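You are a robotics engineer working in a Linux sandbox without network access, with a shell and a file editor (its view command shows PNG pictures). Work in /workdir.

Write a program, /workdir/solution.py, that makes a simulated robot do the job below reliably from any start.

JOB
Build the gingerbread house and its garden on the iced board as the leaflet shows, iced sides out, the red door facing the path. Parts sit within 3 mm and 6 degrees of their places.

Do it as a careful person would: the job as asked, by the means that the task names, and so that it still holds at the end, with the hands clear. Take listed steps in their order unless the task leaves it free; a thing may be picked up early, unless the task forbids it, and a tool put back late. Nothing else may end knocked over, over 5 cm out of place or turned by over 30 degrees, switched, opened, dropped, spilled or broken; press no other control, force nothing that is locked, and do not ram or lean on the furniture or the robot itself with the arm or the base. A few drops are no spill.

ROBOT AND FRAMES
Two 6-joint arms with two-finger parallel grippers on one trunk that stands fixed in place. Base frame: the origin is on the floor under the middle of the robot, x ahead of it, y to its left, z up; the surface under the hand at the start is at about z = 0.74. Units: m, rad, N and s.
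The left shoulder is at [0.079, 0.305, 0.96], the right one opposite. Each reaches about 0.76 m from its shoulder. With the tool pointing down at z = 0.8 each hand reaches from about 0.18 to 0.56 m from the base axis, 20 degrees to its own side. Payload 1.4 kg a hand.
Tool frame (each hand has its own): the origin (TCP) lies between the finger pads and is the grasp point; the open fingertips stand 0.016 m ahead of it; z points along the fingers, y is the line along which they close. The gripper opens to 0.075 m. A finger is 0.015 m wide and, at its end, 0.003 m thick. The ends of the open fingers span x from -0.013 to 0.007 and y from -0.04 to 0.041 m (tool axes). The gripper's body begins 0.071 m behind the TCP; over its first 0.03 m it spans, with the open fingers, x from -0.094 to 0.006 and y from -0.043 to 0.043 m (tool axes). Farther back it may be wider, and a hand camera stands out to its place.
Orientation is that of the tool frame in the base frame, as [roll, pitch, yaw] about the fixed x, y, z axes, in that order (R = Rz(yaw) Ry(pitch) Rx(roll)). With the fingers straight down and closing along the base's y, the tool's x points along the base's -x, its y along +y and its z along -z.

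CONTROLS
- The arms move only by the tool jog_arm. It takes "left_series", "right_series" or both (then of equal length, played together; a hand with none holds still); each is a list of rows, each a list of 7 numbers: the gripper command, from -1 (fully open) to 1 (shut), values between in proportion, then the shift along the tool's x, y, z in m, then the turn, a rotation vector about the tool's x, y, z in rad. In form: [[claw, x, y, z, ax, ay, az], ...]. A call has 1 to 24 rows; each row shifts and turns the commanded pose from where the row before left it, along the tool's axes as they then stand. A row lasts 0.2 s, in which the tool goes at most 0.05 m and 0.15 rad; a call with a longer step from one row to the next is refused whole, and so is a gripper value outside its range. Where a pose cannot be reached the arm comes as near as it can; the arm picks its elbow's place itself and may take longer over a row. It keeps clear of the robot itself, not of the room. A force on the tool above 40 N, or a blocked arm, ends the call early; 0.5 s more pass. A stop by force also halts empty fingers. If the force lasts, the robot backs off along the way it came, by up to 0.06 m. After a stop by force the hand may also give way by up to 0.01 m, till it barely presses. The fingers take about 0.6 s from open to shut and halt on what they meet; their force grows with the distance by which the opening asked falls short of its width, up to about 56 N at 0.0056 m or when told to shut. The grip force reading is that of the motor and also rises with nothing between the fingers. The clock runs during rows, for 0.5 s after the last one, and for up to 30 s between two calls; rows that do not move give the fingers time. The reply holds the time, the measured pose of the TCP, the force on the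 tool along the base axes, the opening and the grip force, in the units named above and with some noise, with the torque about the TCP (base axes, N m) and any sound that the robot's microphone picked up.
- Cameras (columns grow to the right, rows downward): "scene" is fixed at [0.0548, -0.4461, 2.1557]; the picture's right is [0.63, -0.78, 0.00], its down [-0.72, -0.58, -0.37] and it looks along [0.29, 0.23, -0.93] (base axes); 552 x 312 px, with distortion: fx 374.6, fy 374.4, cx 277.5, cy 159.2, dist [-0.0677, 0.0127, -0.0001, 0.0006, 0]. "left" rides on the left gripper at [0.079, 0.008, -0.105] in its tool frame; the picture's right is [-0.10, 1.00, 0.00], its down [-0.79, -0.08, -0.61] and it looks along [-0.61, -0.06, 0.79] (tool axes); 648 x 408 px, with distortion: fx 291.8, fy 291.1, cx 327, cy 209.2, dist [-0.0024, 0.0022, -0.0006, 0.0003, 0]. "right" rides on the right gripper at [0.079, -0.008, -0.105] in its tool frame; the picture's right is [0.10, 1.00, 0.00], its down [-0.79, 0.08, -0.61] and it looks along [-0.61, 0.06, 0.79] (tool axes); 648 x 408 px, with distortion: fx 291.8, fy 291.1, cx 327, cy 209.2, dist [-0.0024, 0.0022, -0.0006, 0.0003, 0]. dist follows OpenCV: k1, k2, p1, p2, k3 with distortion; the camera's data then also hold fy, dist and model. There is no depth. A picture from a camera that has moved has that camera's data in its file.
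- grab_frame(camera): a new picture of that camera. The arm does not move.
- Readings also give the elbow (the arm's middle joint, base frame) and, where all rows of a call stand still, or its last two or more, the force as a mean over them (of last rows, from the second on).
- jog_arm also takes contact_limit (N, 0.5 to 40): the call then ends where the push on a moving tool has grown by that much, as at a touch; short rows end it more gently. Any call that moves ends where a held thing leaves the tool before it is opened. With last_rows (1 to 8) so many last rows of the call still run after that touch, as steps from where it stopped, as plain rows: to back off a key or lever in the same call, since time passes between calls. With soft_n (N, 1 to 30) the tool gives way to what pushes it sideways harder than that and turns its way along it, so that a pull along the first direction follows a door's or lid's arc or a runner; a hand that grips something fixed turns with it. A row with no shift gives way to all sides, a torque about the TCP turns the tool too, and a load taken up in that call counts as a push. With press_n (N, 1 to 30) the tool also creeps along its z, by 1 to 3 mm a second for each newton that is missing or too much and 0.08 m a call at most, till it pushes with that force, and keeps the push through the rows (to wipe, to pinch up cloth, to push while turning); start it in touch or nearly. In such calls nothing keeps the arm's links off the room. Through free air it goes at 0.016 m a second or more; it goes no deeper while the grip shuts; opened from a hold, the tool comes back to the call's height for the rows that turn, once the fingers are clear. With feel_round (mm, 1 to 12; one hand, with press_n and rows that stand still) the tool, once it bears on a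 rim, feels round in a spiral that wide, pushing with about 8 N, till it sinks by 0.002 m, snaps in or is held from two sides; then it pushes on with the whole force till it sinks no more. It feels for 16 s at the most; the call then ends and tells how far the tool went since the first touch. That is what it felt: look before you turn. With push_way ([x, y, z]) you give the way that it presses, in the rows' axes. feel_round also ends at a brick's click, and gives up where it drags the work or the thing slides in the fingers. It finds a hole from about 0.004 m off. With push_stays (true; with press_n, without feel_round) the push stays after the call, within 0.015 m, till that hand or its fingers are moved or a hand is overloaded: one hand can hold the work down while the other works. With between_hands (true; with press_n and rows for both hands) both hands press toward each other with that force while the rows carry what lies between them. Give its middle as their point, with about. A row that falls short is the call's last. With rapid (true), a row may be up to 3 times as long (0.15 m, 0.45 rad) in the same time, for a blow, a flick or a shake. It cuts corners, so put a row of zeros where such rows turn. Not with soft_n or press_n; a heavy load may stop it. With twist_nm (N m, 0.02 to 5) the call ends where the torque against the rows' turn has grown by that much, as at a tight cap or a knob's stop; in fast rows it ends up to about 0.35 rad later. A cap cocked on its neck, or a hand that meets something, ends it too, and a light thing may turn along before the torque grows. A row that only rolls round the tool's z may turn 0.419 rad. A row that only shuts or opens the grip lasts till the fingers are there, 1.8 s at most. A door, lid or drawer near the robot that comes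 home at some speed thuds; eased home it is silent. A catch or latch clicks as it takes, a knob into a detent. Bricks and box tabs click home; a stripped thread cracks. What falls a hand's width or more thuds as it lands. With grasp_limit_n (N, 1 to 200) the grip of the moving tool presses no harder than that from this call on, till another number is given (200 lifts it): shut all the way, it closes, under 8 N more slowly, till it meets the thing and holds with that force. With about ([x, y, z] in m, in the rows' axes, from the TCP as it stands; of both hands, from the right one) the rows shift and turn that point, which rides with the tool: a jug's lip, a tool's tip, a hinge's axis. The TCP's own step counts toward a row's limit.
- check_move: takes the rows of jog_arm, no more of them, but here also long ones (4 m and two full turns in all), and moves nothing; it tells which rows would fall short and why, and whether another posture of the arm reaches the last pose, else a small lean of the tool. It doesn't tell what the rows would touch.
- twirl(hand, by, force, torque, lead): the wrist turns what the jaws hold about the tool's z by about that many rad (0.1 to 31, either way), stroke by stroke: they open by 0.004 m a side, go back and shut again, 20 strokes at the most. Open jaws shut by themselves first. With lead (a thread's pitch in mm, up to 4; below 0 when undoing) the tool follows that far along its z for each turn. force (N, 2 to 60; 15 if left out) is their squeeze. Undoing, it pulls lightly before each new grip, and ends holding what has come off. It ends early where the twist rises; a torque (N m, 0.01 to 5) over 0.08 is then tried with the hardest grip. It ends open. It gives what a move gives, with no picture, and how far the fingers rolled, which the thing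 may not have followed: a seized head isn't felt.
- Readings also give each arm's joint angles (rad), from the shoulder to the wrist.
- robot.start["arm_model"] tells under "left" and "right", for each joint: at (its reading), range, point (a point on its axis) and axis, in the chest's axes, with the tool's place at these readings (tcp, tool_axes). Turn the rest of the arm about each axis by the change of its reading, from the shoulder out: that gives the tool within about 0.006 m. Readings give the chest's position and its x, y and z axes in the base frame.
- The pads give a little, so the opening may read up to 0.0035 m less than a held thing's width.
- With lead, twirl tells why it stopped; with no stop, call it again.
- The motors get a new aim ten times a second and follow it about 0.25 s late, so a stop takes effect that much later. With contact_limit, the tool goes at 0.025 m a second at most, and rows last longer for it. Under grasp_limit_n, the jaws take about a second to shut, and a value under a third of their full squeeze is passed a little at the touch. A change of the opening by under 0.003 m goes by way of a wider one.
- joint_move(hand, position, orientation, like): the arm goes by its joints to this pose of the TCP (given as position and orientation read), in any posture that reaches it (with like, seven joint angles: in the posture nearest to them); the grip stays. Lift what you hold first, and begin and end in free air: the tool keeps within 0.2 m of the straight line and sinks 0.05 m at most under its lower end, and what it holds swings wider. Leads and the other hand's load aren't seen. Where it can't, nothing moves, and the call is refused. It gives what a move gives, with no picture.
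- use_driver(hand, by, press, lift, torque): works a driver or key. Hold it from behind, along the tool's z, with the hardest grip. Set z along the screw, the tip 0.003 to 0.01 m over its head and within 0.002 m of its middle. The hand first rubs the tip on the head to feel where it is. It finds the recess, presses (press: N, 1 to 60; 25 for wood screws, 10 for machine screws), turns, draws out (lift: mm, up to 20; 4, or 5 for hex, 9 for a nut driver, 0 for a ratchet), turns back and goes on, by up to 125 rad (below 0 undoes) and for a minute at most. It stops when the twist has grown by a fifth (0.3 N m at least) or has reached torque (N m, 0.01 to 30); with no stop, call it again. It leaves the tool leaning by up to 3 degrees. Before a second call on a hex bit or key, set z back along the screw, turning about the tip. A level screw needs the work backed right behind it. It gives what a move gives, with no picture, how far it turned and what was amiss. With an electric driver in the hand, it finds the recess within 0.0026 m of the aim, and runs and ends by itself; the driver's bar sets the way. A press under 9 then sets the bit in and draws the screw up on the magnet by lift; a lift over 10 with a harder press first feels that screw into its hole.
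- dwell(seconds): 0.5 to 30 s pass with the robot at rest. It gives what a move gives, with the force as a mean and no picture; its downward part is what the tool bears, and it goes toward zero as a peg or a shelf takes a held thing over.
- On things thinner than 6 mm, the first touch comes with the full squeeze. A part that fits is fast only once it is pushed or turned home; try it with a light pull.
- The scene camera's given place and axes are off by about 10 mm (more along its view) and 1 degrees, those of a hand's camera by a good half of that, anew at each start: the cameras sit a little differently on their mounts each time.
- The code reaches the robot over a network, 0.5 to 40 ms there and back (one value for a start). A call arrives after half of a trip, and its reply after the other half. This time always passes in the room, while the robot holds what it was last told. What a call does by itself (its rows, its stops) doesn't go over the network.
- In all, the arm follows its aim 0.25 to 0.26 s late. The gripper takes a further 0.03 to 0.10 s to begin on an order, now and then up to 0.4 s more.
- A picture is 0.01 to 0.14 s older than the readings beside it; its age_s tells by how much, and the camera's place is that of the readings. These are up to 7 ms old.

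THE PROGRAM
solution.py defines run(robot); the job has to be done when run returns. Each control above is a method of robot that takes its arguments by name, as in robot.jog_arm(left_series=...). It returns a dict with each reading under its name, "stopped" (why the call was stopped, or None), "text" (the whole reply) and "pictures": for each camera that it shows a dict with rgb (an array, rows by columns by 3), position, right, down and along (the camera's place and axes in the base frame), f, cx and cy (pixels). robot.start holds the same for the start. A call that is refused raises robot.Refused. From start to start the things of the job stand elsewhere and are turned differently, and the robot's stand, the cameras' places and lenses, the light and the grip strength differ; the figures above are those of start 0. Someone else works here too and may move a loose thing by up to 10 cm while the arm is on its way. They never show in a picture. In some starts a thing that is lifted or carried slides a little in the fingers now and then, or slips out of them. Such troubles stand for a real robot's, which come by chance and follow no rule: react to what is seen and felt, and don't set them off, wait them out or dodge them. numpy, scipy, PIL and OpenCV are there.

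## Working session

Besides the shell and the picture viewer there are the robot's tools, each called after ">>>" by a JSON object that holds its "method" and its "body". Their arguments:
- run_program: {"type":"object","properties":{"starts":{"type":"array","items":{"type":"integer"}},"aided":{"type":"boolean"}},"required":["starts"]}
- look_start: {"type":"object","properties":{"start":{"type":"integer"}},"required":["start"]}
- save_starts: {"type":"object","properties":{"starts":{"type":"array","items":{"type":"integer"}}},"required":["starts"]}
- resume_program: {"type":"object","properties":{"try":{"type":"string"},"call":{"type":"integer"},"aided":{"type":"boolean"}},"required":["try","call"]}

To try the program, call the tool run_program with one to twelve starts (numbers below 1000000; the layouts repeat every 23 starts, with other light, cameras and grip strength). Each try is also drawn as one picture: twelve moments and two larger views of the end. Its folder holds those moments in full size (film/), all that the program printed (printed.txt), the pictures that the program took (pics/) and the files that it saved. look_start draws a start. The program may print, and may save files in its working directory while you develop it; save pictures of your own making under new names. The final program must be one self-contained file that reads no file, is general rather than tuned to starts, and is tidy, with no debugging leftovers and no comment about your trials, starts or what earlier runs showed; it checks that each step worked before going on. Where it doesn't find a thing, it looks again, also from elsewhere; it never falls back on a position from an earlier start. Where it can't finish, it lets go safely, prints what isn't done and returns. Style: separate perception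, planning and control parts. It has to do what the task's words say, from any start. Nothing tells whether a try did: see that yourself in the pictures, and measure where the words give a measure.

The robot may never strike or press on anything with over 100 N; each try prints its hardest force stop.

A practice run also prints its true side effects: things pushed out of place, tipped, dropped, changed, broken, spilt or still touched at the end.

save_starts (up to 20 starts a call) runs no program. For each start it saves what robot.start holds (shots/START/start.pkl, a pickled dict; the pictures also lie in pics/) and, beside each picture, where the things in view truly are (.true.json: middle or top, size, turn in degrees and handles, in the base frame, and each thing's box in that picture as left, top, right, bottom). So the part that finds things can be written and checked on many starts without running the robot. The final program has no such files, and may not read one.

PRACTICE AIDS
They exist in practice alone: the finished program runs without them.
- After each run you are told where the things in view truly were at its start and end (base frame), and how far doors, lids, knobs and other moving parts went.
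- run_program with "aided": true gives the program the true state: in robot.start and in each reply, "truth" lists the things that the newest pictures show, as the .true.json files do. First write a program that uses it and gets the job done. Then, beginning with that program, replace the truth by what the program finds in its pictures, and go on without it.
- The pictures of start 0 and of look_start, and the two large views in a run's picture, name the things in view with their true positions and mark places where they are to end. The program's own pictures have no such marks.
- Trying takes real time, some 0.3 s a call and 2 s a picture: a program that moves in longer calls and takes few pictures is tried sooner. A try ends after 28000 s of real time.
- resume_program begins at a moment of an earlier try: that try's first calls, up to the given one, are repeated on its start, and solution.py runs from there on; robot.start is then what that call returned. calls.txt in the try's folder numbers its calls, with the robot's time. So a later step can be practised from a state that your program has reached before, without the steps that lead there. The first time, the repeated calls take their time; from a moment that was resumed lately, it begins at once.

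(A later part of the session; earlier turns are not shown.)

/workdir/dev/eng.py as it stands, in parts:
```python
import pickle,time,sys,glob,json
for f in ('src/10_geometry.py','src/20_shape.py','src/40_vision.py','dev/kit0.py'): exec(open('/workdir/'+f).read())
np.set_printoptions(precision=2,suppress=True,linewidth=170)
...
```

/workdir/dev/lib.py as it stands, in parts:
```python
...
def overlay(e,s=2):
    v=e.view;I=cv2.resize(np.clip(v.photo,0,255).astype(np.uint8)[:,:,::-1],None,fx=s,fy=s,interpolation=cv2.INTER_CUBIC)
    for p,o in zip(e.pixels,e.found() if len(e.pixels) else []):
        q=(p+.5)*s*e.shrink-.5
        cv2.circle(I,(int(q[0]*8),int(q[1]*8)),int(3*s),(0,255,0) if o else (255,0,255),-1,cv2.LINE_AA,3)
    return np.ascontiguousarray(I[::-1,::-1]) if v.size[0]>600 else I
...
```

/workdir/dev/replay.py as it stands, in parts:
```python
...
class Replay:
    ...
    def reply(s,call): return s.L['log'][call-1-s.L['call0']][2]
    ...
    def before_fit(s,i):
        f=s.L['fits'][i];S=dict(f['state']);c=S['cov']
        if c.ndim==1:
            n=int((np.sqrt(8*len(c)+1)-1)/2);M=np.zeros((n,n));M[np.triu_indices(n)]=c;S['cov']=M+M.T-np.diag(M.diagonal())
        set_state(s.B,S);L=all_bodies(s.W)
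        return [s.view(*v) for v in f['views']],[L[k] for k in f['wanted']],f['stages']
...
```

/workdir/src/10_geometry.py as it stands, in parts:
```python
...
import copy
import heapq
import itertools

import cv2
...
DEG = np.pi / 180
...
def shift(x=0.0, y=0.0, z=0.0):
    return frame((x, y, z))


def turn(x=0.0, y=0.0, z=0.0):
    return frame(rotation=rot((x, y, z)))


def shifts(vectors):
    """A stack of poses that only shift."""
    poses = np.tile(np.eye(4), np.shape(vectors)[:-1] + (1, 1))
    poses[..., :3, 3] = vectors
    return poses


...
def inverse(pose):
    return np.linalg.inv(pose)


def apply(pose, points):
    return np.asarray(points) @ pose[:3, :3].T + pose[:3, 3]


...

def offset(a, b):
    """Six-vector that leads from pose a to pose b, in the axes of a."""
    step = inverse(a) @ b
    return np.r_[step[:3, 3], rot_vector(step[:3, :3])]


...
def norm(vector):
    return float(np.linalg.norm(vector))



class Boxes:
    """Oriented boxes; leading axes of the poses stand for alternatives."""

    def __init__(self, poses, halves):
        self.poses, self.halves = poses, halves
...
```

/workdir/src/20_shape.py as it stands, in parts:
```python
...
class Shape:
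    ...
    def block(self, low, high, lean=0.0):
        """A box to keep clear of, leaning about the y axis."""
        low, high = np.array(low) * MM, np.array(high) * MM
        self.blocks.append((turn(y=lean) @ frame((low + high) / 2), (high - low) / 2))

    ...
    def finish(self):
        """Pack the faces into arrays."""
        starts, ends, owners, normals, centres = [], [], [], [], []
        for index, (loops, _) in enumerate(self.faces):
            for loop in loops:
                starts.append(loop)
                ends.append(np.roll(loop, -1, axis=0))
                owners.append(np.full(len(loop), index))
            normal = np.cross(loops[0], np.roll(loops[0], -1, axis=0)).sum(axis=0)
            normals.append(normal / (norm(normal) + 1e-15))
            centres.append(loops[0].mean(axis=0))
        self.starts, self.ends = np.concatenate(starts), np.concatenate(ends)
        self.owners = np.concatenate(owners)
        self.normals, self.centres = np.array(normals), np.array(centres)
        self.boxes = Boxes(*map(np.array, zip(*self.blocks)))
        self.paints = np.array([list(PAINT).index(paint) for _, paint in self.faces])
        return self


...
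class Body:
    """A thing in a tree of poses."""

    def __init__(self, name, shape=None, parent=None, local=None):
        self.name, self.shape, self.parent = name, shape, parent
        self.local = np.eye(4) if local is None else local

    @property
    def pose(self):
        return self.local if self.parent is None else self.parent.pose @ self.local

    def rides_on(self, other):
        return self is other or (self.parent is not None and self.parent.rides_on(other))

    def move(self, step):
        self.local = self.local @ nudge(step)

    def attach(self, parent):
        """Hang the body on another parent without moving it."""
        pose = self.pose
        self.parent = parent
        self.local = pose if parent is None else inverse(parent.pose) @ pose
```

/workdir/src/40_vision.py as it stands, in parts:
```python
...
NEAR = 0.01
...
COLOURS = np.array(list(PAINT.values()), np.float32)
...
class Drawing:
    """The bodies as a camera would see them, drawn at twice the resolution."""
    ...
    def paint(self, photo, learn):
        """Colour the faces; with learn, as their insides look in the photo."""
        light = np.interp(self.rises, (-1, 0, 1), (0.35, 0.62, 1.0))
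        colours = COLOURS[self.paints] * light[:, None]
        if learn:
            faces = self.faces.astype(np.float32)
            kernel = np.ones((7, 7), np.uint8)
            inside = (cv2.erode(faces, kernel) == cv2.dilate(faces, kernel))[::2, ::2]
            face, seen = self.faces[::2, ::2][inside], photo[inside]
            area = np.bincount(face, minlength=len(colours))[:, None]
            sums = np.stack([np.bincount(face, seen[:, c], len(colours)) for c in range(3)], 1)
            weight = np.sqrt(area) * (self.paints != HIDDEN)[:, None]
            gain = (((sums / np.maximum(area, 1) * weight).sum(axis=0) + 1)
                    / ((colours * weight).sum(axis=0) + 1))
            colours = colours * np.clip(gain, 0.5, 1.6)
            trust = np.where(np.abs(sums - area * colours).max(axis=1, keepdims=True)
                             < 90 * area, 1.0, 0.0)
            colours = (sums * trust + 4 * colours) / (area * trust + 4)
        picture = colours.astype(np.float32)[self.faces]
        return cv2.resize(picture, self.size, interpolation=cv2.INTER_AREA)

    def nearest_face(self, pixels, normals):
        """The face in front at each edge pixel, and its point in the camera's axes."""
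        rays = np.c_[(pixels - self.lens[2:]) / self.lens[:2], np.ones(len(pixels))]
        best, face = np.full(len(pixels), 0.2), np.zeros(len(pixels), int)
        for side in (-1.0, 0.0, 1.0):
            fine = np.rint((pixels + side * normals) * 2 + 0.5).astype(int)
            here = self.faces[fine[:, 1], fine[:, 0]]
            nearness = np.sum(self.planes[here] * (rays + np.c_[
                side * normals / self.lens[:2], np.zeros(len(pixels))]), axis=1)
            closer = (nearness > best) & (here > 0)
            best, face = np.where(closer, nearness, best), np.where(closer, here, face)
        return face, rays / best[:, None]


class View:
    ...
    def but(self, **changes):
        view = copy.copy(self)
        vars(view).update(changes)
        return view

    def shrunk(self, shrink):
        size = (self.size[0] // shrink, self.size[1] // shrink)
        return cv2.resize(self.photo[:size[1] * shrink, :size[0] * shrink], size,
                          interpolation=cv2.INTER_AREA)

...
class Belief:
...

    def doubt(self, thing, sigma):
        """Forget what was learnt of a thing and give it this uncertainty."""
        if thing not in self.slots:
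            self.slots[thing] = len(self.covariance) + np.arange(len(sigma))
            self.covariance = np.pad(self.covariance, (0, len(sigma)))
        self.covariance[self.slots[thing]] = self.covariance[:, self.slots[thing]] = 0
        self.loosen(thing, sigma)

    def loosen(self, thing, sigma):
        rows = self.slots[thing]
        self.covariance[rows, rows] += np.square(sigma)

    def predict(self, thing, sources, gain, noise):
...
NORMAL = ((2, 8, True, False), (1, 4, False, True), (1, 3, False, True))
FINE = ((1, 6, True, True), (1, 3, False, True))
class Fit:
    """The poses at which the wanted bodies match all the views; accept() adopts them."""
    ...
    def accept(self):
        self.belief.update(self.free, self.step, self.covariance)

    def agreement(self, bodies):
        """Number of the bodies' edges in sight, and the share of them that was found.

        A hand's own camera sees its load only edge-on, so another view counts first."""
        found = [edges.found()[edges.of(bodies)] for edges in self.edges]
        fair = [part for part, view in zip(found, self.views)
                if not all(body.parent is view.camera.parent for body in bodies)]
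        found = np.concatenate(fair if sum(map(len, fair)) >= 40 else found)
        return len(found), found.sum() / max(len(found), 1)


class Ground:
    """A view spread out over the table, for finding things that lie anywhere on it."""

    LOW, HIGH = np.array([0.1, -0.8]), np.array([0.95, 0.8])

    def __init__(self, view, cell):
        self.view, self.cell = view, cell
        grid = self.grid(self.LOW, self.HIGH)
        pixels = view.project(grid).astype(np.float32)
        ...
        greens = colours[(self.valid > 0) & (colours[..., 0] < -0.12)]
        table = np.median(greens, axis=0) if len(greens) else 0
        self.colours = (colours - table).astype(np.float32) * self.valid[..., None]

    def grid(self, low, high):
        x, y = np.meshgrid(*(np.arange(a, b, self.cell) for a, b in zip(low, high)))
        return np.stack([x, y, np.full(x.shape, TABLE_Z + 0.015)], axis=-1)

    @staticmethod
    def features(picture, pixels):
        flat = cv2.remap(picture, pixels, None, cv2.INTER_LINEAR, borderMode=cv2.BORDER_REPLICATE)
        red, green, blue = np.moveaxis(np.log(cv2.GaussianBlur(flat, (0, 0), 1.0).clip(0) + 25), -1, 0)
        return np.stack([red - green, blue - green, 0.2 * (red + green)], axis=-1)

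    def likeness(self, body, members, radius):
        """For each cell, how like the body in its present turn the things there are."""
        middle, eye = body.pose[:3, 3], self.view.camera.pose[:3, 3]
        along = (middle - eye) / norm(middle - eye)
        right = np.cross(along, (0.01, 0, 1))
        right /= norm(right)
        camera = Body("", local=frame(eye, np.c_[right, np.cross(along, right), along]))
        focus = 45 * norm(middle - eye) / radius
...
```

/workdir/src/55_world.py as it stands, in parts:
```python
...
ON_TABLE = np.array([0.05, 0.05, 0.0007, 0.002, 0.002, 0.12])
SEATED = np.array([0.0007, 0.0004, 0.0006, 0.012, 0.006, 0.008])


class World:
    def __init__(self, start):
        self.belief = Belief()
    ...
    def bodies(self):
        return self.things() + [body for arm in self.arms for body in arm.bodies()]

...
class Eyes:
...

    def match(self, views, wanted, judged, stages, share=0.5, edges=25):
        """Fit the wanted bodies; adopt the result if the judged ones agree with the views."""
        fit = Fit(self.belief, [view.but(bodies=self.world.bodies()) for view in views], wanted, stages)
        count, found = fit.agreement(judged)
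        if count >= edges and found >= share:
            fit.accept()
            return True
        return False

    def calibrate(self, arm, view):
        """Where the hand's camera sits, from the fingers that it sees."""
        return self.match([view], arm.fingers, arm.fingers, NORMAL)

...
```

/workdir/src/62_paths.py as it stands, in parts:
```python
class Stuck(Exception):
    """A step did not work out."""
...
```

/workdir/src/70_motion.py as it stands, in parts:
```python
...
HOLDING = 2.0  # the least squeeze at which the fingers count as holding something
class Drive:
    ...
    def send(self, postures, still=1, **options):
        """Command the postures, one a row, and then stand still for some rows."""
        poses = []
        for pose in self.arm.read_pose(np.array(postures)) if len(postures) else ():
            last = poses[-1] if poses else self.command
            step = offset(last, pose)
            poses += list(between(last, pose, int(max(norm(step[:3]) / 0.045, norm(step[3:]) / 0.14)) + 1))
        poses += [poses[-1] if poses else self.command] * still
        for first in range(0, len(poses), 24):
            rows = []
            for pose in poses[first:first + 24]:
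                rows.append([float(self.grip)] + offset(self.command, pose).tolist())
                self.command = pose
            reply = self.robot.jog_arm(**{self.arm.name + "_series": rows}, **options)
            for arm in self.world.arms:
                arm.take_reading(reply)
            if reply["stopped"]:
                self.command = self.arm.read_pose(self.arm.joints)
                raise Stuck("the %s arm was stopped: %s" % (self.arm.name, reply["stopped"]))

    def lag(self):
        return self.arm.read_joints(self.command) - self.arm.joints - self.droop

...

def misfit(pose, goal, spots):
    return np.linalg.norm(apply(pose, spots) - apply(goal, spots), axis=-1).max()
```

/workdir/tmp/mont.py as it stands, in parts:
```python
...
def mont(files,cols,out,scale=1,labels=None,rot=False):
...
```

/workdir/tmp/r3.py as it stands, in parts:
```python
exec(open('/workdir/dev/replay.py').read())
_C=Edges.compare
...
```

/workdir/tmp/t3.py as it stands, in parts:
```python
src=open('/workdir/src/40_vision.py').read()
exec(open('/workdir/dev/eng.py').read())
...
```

View /workdir/tmp/a.png

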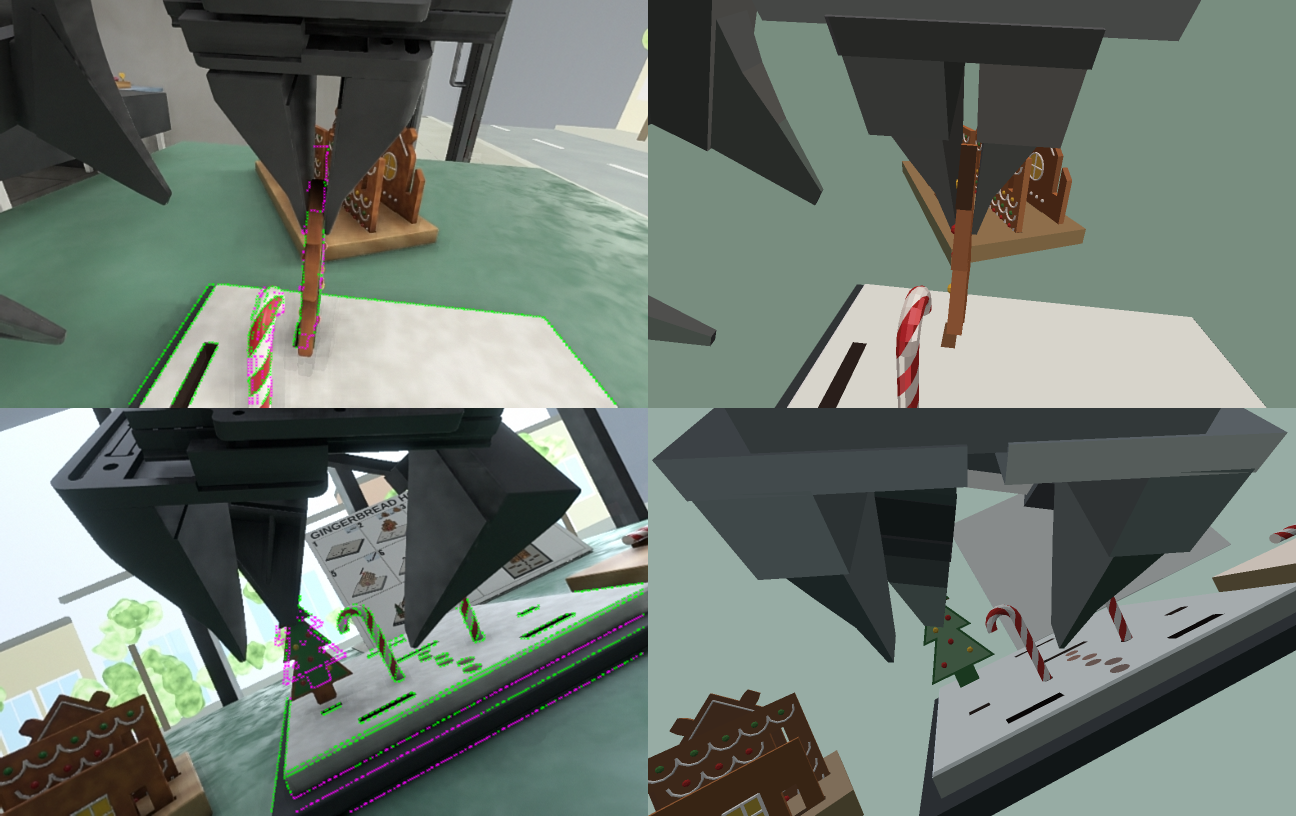

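```bash
cd /workdir; python3 - <<'E'
p='src/10_geometry.py';s=open(p).read()
s=s.replace('''def offset(a, b):''','''def nudges(steps):
    poses = shifts(steps[:, :3])
    poses[:, :3, :3] = Rotation.from_rotvec(steps[:, 3:]).as_matrix()
    return poses


def offset(a, b):''')
s=s.replace('''    return float(np.linalg.norm(vector))


''','''    return float(np.linalg.norm(vector))


def misfit(pose, other, spots):
    """How far apart two poses put the same spots, at the most."""
    return np.linalg.norm(apply(pose, spots) - apply(other, spots), axis=-1).max()

''')
open(p,'w').write(s)

p='src/70_motion.py';s=open(p).read()
s=s[:s.index("\n\ndef misfit")]
s=s.replace('''                raise Stuck("the %s arm was stopped: %s" % (self.arm.name, reply["stopped"]))
''','''                raise Stuck("the %s arm was stopped: %s" % (self.arm.name, reply["stopped"]))
            if any(arm.held and arm.squeeze < HOLDING for arm in self.world.arms):
                raise Stuck("a piece has slipped out of the fingers")
''')
open(p,'w').write(s)

p='src/20_shape.py';s=open(p).read()
s=s.replace('''        self.boxes = Boxes(*map(np.array, zip(*self.blocks)))
''','''        self.boxes = Boxes(*map(np.array, zip(*self.blocks)))
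        self.corners = np.array(list(itertools.product(*zip(self.starts.min(axis=0), self.starts.max(axis=0)))))
        self.middle = self.corners.mean(axis=0)
''')
s=s.replace('''    def rides_on(self, other):''','''    @property
    def middle(self):
        return apply(self.pose, self.shape.middle)

    def put(self, pose):
        self.local = pose if self.parent is None else inverse(self.parent.pose) @ pose

    def rides_on(self, other):''')
s=s.replace('''        self.parent = parent
        self.local = pose if parent is None else inverse(parent.pose) @ pose
''','''        self.parent = parent
        self.put(pose)
''')
open(p,'w').write(s)

p='src/40_vision.py';s=open(p).read()
s=s.replace('''            colours = colours * np.clip(gain, 0.5, 1.6)
''','''            self.gain = np.clip(gain, 0.5, 1.6)
            colours = colours * self.gain
''')
s=s.replace('''    def nearest_face(self, pixels, normals):''','''    def rays(self):
        """Each pixel's line of sight, and the inverse depth of what it meets."""
        grid = np.stack(np.meshgrid(*map(np.arange, self.size)), axis=-1) - 0.25
        rays = np.dstack([(grid - self.lens[2:]) / self.lens[:2], np.ones(grid.shape[:2])])
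        return rays, np.sum(rays * self.planes[self.faces[::2, ::2]], axis=2)

    def nearest_face(self, pixels, normals):''')
s=s.replace('''    def doubt(self, thing, sigma):
        """Forget what was learnt of a thing and give it this uncertainty."""''','''    def doubt(self, thing, sigma, pivot=None):
        """Forget what was learnt of a thing and give it this uncertainty."""''')
s=s.replace('''        self.loosen(thing, sigma)

    def loosen(self, thing, sigma):
        rows = self.slots[thing]
        self.covariance[rows, rows] += np.square(sigma)
''','''        self.loosen(thing, sigma, pivot)

    def loosen(self, thing, sigma, pivot=None):
        """Add uncertainty, in the thing's own axes or in those of a pivot's pose."""
        rows, root = self.slots[thing], np.diag(sigma)
        if pivot is not None:
            local = inverse(thing.pose) @ pivot
            axes = local[:3, :3]
            root = np.block([[axes, np.cross(local[:3, 3], axes.T).T], [0 * axes, axes]]) @ root
        self.covariance[np.ix_(rows, rows)] += root @ root.T
''')
s=s.replace('''    @staticmethod
    def features(picture, pixels):
        flat = cv2.remap(picture, pixels, None, cv2.INTER_LINEAR, borderMode=cv2.BORDER_REPLICATE)
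        red, green, blue = np.moveaxis(np.log(cv2.GaussianBlur(flat, (0, 0), 1.0).clip(0) + 25), -1, 0)
        return np.stack([red - green, blue - green, 0.2 * (red + green)], axis=-1)
''','''    @staticmethod
    def features(picture, pixels):
        flat = cv2.remap(picture, pixels, None, cv2.INTER_LINEAR, borderMode=cv2.BORDER_REPLICATE)
        return hues(cv2.GaussianBlur(flat, (0, 0), 1.0), 0.2)
''')
s=s.replace('''class Ground:''','''def hues(colours, brightness=0.1):
    red, green, blue = np.moveaxis(np.log(np.maximum(colours, 0) + 25), -1, 0)
    return np.stack([red - green, blue - green, brightness * (red + green)], axis=-1).astype(np.float32)


class Ground:''')
s+='''

@functools.lru_cache(maxsize=None)
def patches(shape):
    """Small patches all over a shape: their middles, their normals times area, their hues."""
    extent, parts = np.ptp(shape.corners, axis=0), []
    cell = min(np.sqrt(extent[0] * extent[2] / 130), 0.006)
    size = 4 * int(extent.max() / cell + 3)
    for axes in [turn(x=k * 90 * DEG) for k in range(4)] + [turn(y=k * 90 * DEG) for k in (-1, 1)]:
        camera = Body("", local=shifts(shape.middle) @ axes @ shift(z=-2.0))
        drawing = Drawing(types.SimpleNamespace(
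            camera=camera, bodies=[Body("", shape)], size=(size, size),
            lens=np.array([8 / cell, 8 / cell, size / 2, size / 2])), 1)
        (rays, nearness), faces = drawing.rays(), drawing.faces[::2, ::2]
        solid = (faces > 0)[..., None]
        fields = np.dstack([rays / np.maximum(nearness, 0.1)[..., None], COLOURS[drawing.paints[faces]], solid])
        sums = (fields * solid).reshape(size // 4, 4, size // 4, 4, 7).mean(axis=(1, 3)).reshape(-1, 7)
        sums = sums[sums[:, 6] > 0.3]
        means = sums / sums[:, 6:]
        parts.append(np.c_[apply(camera.pose, means[:, :3]), np.outer(sums[:, 6], -axes[:3, 2]) * cell ** 2,
                           hues(0.65 * means[:, 3:6])])
    return np.split(np.concatenate(parts).astype(np.float32), 3, axis=1)


class Surprise:
    """What a view shows that the model does not explain, for finding a piece by its colours."""

    SPREAD = 0.16

    def __init__(self, view, piece):
        view = view.but(bodies=[body for body in view.bodies if body is not piece])
        drawing, photo = Drawing(view, 2), view.shrunk(2)
        model = drawing.paint(photo, True)
        seen, expected = (hues(cv2.GaussianBlur(p, (0, 0), 1.0) / drawing.gain) for p in (photo, model))
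        surprise = cv2.erode(self.distance(seen, expected).clip(0, 2.5), np.ones((3, 3)))
        self.fields = np.dstack([seen, surprise, drawing.rays()[1]]).astype(np.float32)
        self.to_camera, self.lens = inverse(view.camera.pose), drawing.lens.astype(np.float32)

    def distance(self, hue, other):
        return np.sum((hue - other) ** 2, axis=-1) / self.SPREAD ** 2

    def at(self, points):
        """Hue and surprise at points in the camera's axes, and whether they are in sight."""
        depth = np.maximum(points[..., 2], NEAR)
        u, v = ((points[..., k] / depth * self.lens[k] + self.lens[2 + k] + 0.5).astype(np.int32) for k in (0, 1))
        height, width = self.fields.shape[:2]
        fields = self.fields[v.clip(0, height - 1), u.clip(0, width - 1)]
        in_sight = (u >= 0) & (u < width) & (v >= 0) & (v < height) & (fields[..., 4] * (depth - 0.006) < 1)
        return fields[..., :3], fields[..., 3], in_sight & (depth > 0.04)

    def score(self, shape, poses):
        """For each pose, how much of the surprise a piece there would explain."""
        middles, areas, own = patches(shape)
        scores = []
        for part in np.array_split((self.to_camera @ poses).astype(np.float32), len(poses) // 300 + 1):
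            axes = part[:, :3, :3].transpose(0, 2, 1)
            points = middles @ axes + part[:, None, :3, 3]
            facing = np.maximum(-np.sum((areas @ axes) * points, axis=2), 0) / np.linalg.norm(points, axis=2)
            hue, surprise, in_sight = self.at(points)
            scores.append(np.sum(facing * in_sight * (surprise - self.distance(hue, own).clip(0, 4)), axis=1))
        return np.concatenate(scores)


def hunt(surprises, shape, poses, pivot, sigma, count=3):
    """The few poses, near the given ones, at which a piece best explains the surprises."""
    rng = np.random.default_rng(0)
    for scale, keep in ((1.0, 24), (0.6, 12), (0.35, 6), (0.2, count), (0, count)):
        scores = sum(surprise.score(shape, poses) for surprise in surprises)
        corners, best = poses[:, :3, :3] @ shape.corners.T + poses[:, :3, 3:], []
        while len(best) < keep and np.isfinite(scores).any():
            best.append(scores.argmax())
            scores[np.abs(corners - corners[best[-1]]).max(axis=(1, 2)) < 0.008] = -np.inf
        if scale:
            steps = np.r_[np.zeros((1, 6)), scale * sigma * rng.standard_normal((60, 6))]
            poses = np.concatenate([pivot @ nudges(steps) @ inverse(pivot) @ pose for pose in poses[best]])
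    return poses[best]
'''
open(p,'w').write(s)

p='src/10_geometry.py';s=open(p).read()
s=s.replace("import heapq\nimport itertools\n","import functools\nimport heapq\nimport itertools\nimport types\n")
open(p,'w').write(s)

p='src/55_world.py';s=open(p).read()
s=s.replace('''SEATED = np.array([0.0007, 0.0004, 0.0006, 0.012, 0.006, 0.008])
''','''SEATED = np.array([0.0007, 0.0004, 0.0006, 0.012, 0.006, 0.008])
IN_HAND = np.array([0.002, 0.0008, 0.002, 0.025, 0.04, 0.025])    # in the tool's axes
CREEP = np.array([0.0006, 0.00015, 0.0006, 0.005, 0.02, 0.005])
SLIDE = np.array([0.009, 0.0005, 0.009, 0.02, 0.25, 0.02])
''')
old=s[s.index("    def match("):s.index("    def calibrate")]
s=s.replace(old,'''    def fit(self, views, wanted, stages):
        return Fit(self.belief, [view.but(bodies=self.world.bodies()) for view in views], wanted, stages)

    def match(self, views, wanted, judged, stages, share=0.5, edges=25):
        """Fit the wanted bodies; adopt the result if the judged ones agree with the views."""
        fit = self.fit(views, wanted, stages)
        count, found = fit.agreement(judged)
        if count >= edges and found >= share:
            fit.accept()
            return True
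        return False

    def surprises(self, views, piece):
        return [Surprise(view.but(bodies=self.world.bodies()), piece) for view in views]

    def choose(self, views, piece, others, guesses, sigma, pivot, beat=0.0):
        """Adopt the best of the fits that start from these poses of a piece, if it is good."""
        home, covariance, merits = piece.local, self.belief.covariance.copy(), []
        for pose in guesses:
            piece.put(pose)
            self.belief.doubt(piece, sigma, pivot)
            merits.append(self.fit(views, [piece] + others, NORMAL).merit([piece]))
        if max(merits) > beat:
            piece.put(guesses[np.argmax(merits)])
            self.belief.doubt(piece, sigma, pivot)
            if self.match(views, [piece] + others, [piece], NORMAL):
                return True
        piece.local, self.belief.covariance = home, covariance
        return False

    def track(self, views, piece, others, stages):
        """Measure a held piece along with other bodies; it may have slid in the fingers."""
        tool = piece.parent
        self.belief.loosen(piece, CREEP, tool.pose)
        plain = self.fit(views, [piece] + others, stages)
        count, found = plain.agreement([piece])
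        if found < 0.8:
            slides = nudges(SLIDE * np.random.default_rng(0).standard_normal((2000, 6)))
            guesses = hunt(self.surprises(views, piece), piece.shape,
                           tool.pose @ slides @ piece.local, tool.pose, SLIDE / 4)
            if self.choose(views, piece, others, guesses, IN_HAND, tool.pose,
                           max(plain.merit([piece]) + 0.08 * count, 0)):
                return True
        if count >= 25 and found >= 0.5:
            plain.accept()
            return True
        return False

''')
open(p,'w').write(s)
p='src/40_vision.py';s=open(p).read()
s=s.replace('''        return len(found), found.sum() / max(len(found), 1)
''','''        return len(found), found.sum() / max(len(found), 1)

    def merit(self, bodies):
        count, found = self.agreement(bodies)
        return count * (found - 0.4)
''')
open(p,'w').write(s)
E
cat > tmp/h1.py <<'E'
exec(open('/workdir/dev/replay.py').read())
R=Replay('037_start13');V,wanted,st=R.before_fit(29);piece=wanted[0];E=R.B.eyes;l0=piece.local
t=time.time();print(E.track(V,piece,wanted[1:],NORMAL),time.time()-t,offset(inverse(l0),inverse(piece.local))*1e3,piece.middle,len(patches(piece.shape)[0]))
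F=E.fit(V,wanted,FINE);print(F.agreement([piece]))
ims=[overlay(e,1) for e in F.edges]
for S in E.surprises(V,piece): ims.append(cv2.resize(np.dstack([S.fields[::-1,::-1,3]*100]*3).astype(np.uint8),None,fx=2,fy=2))
mont(ims,2,'tmp/a.png')
E
python3 tmp/h1.py
```

```text
True 2.0521113872528076 [ -7.468   0.276 -10.861  -9.338  28.621 -15.51 ] [0.453 0.039 0.815] 229
(173, np.float64(1.0))
```

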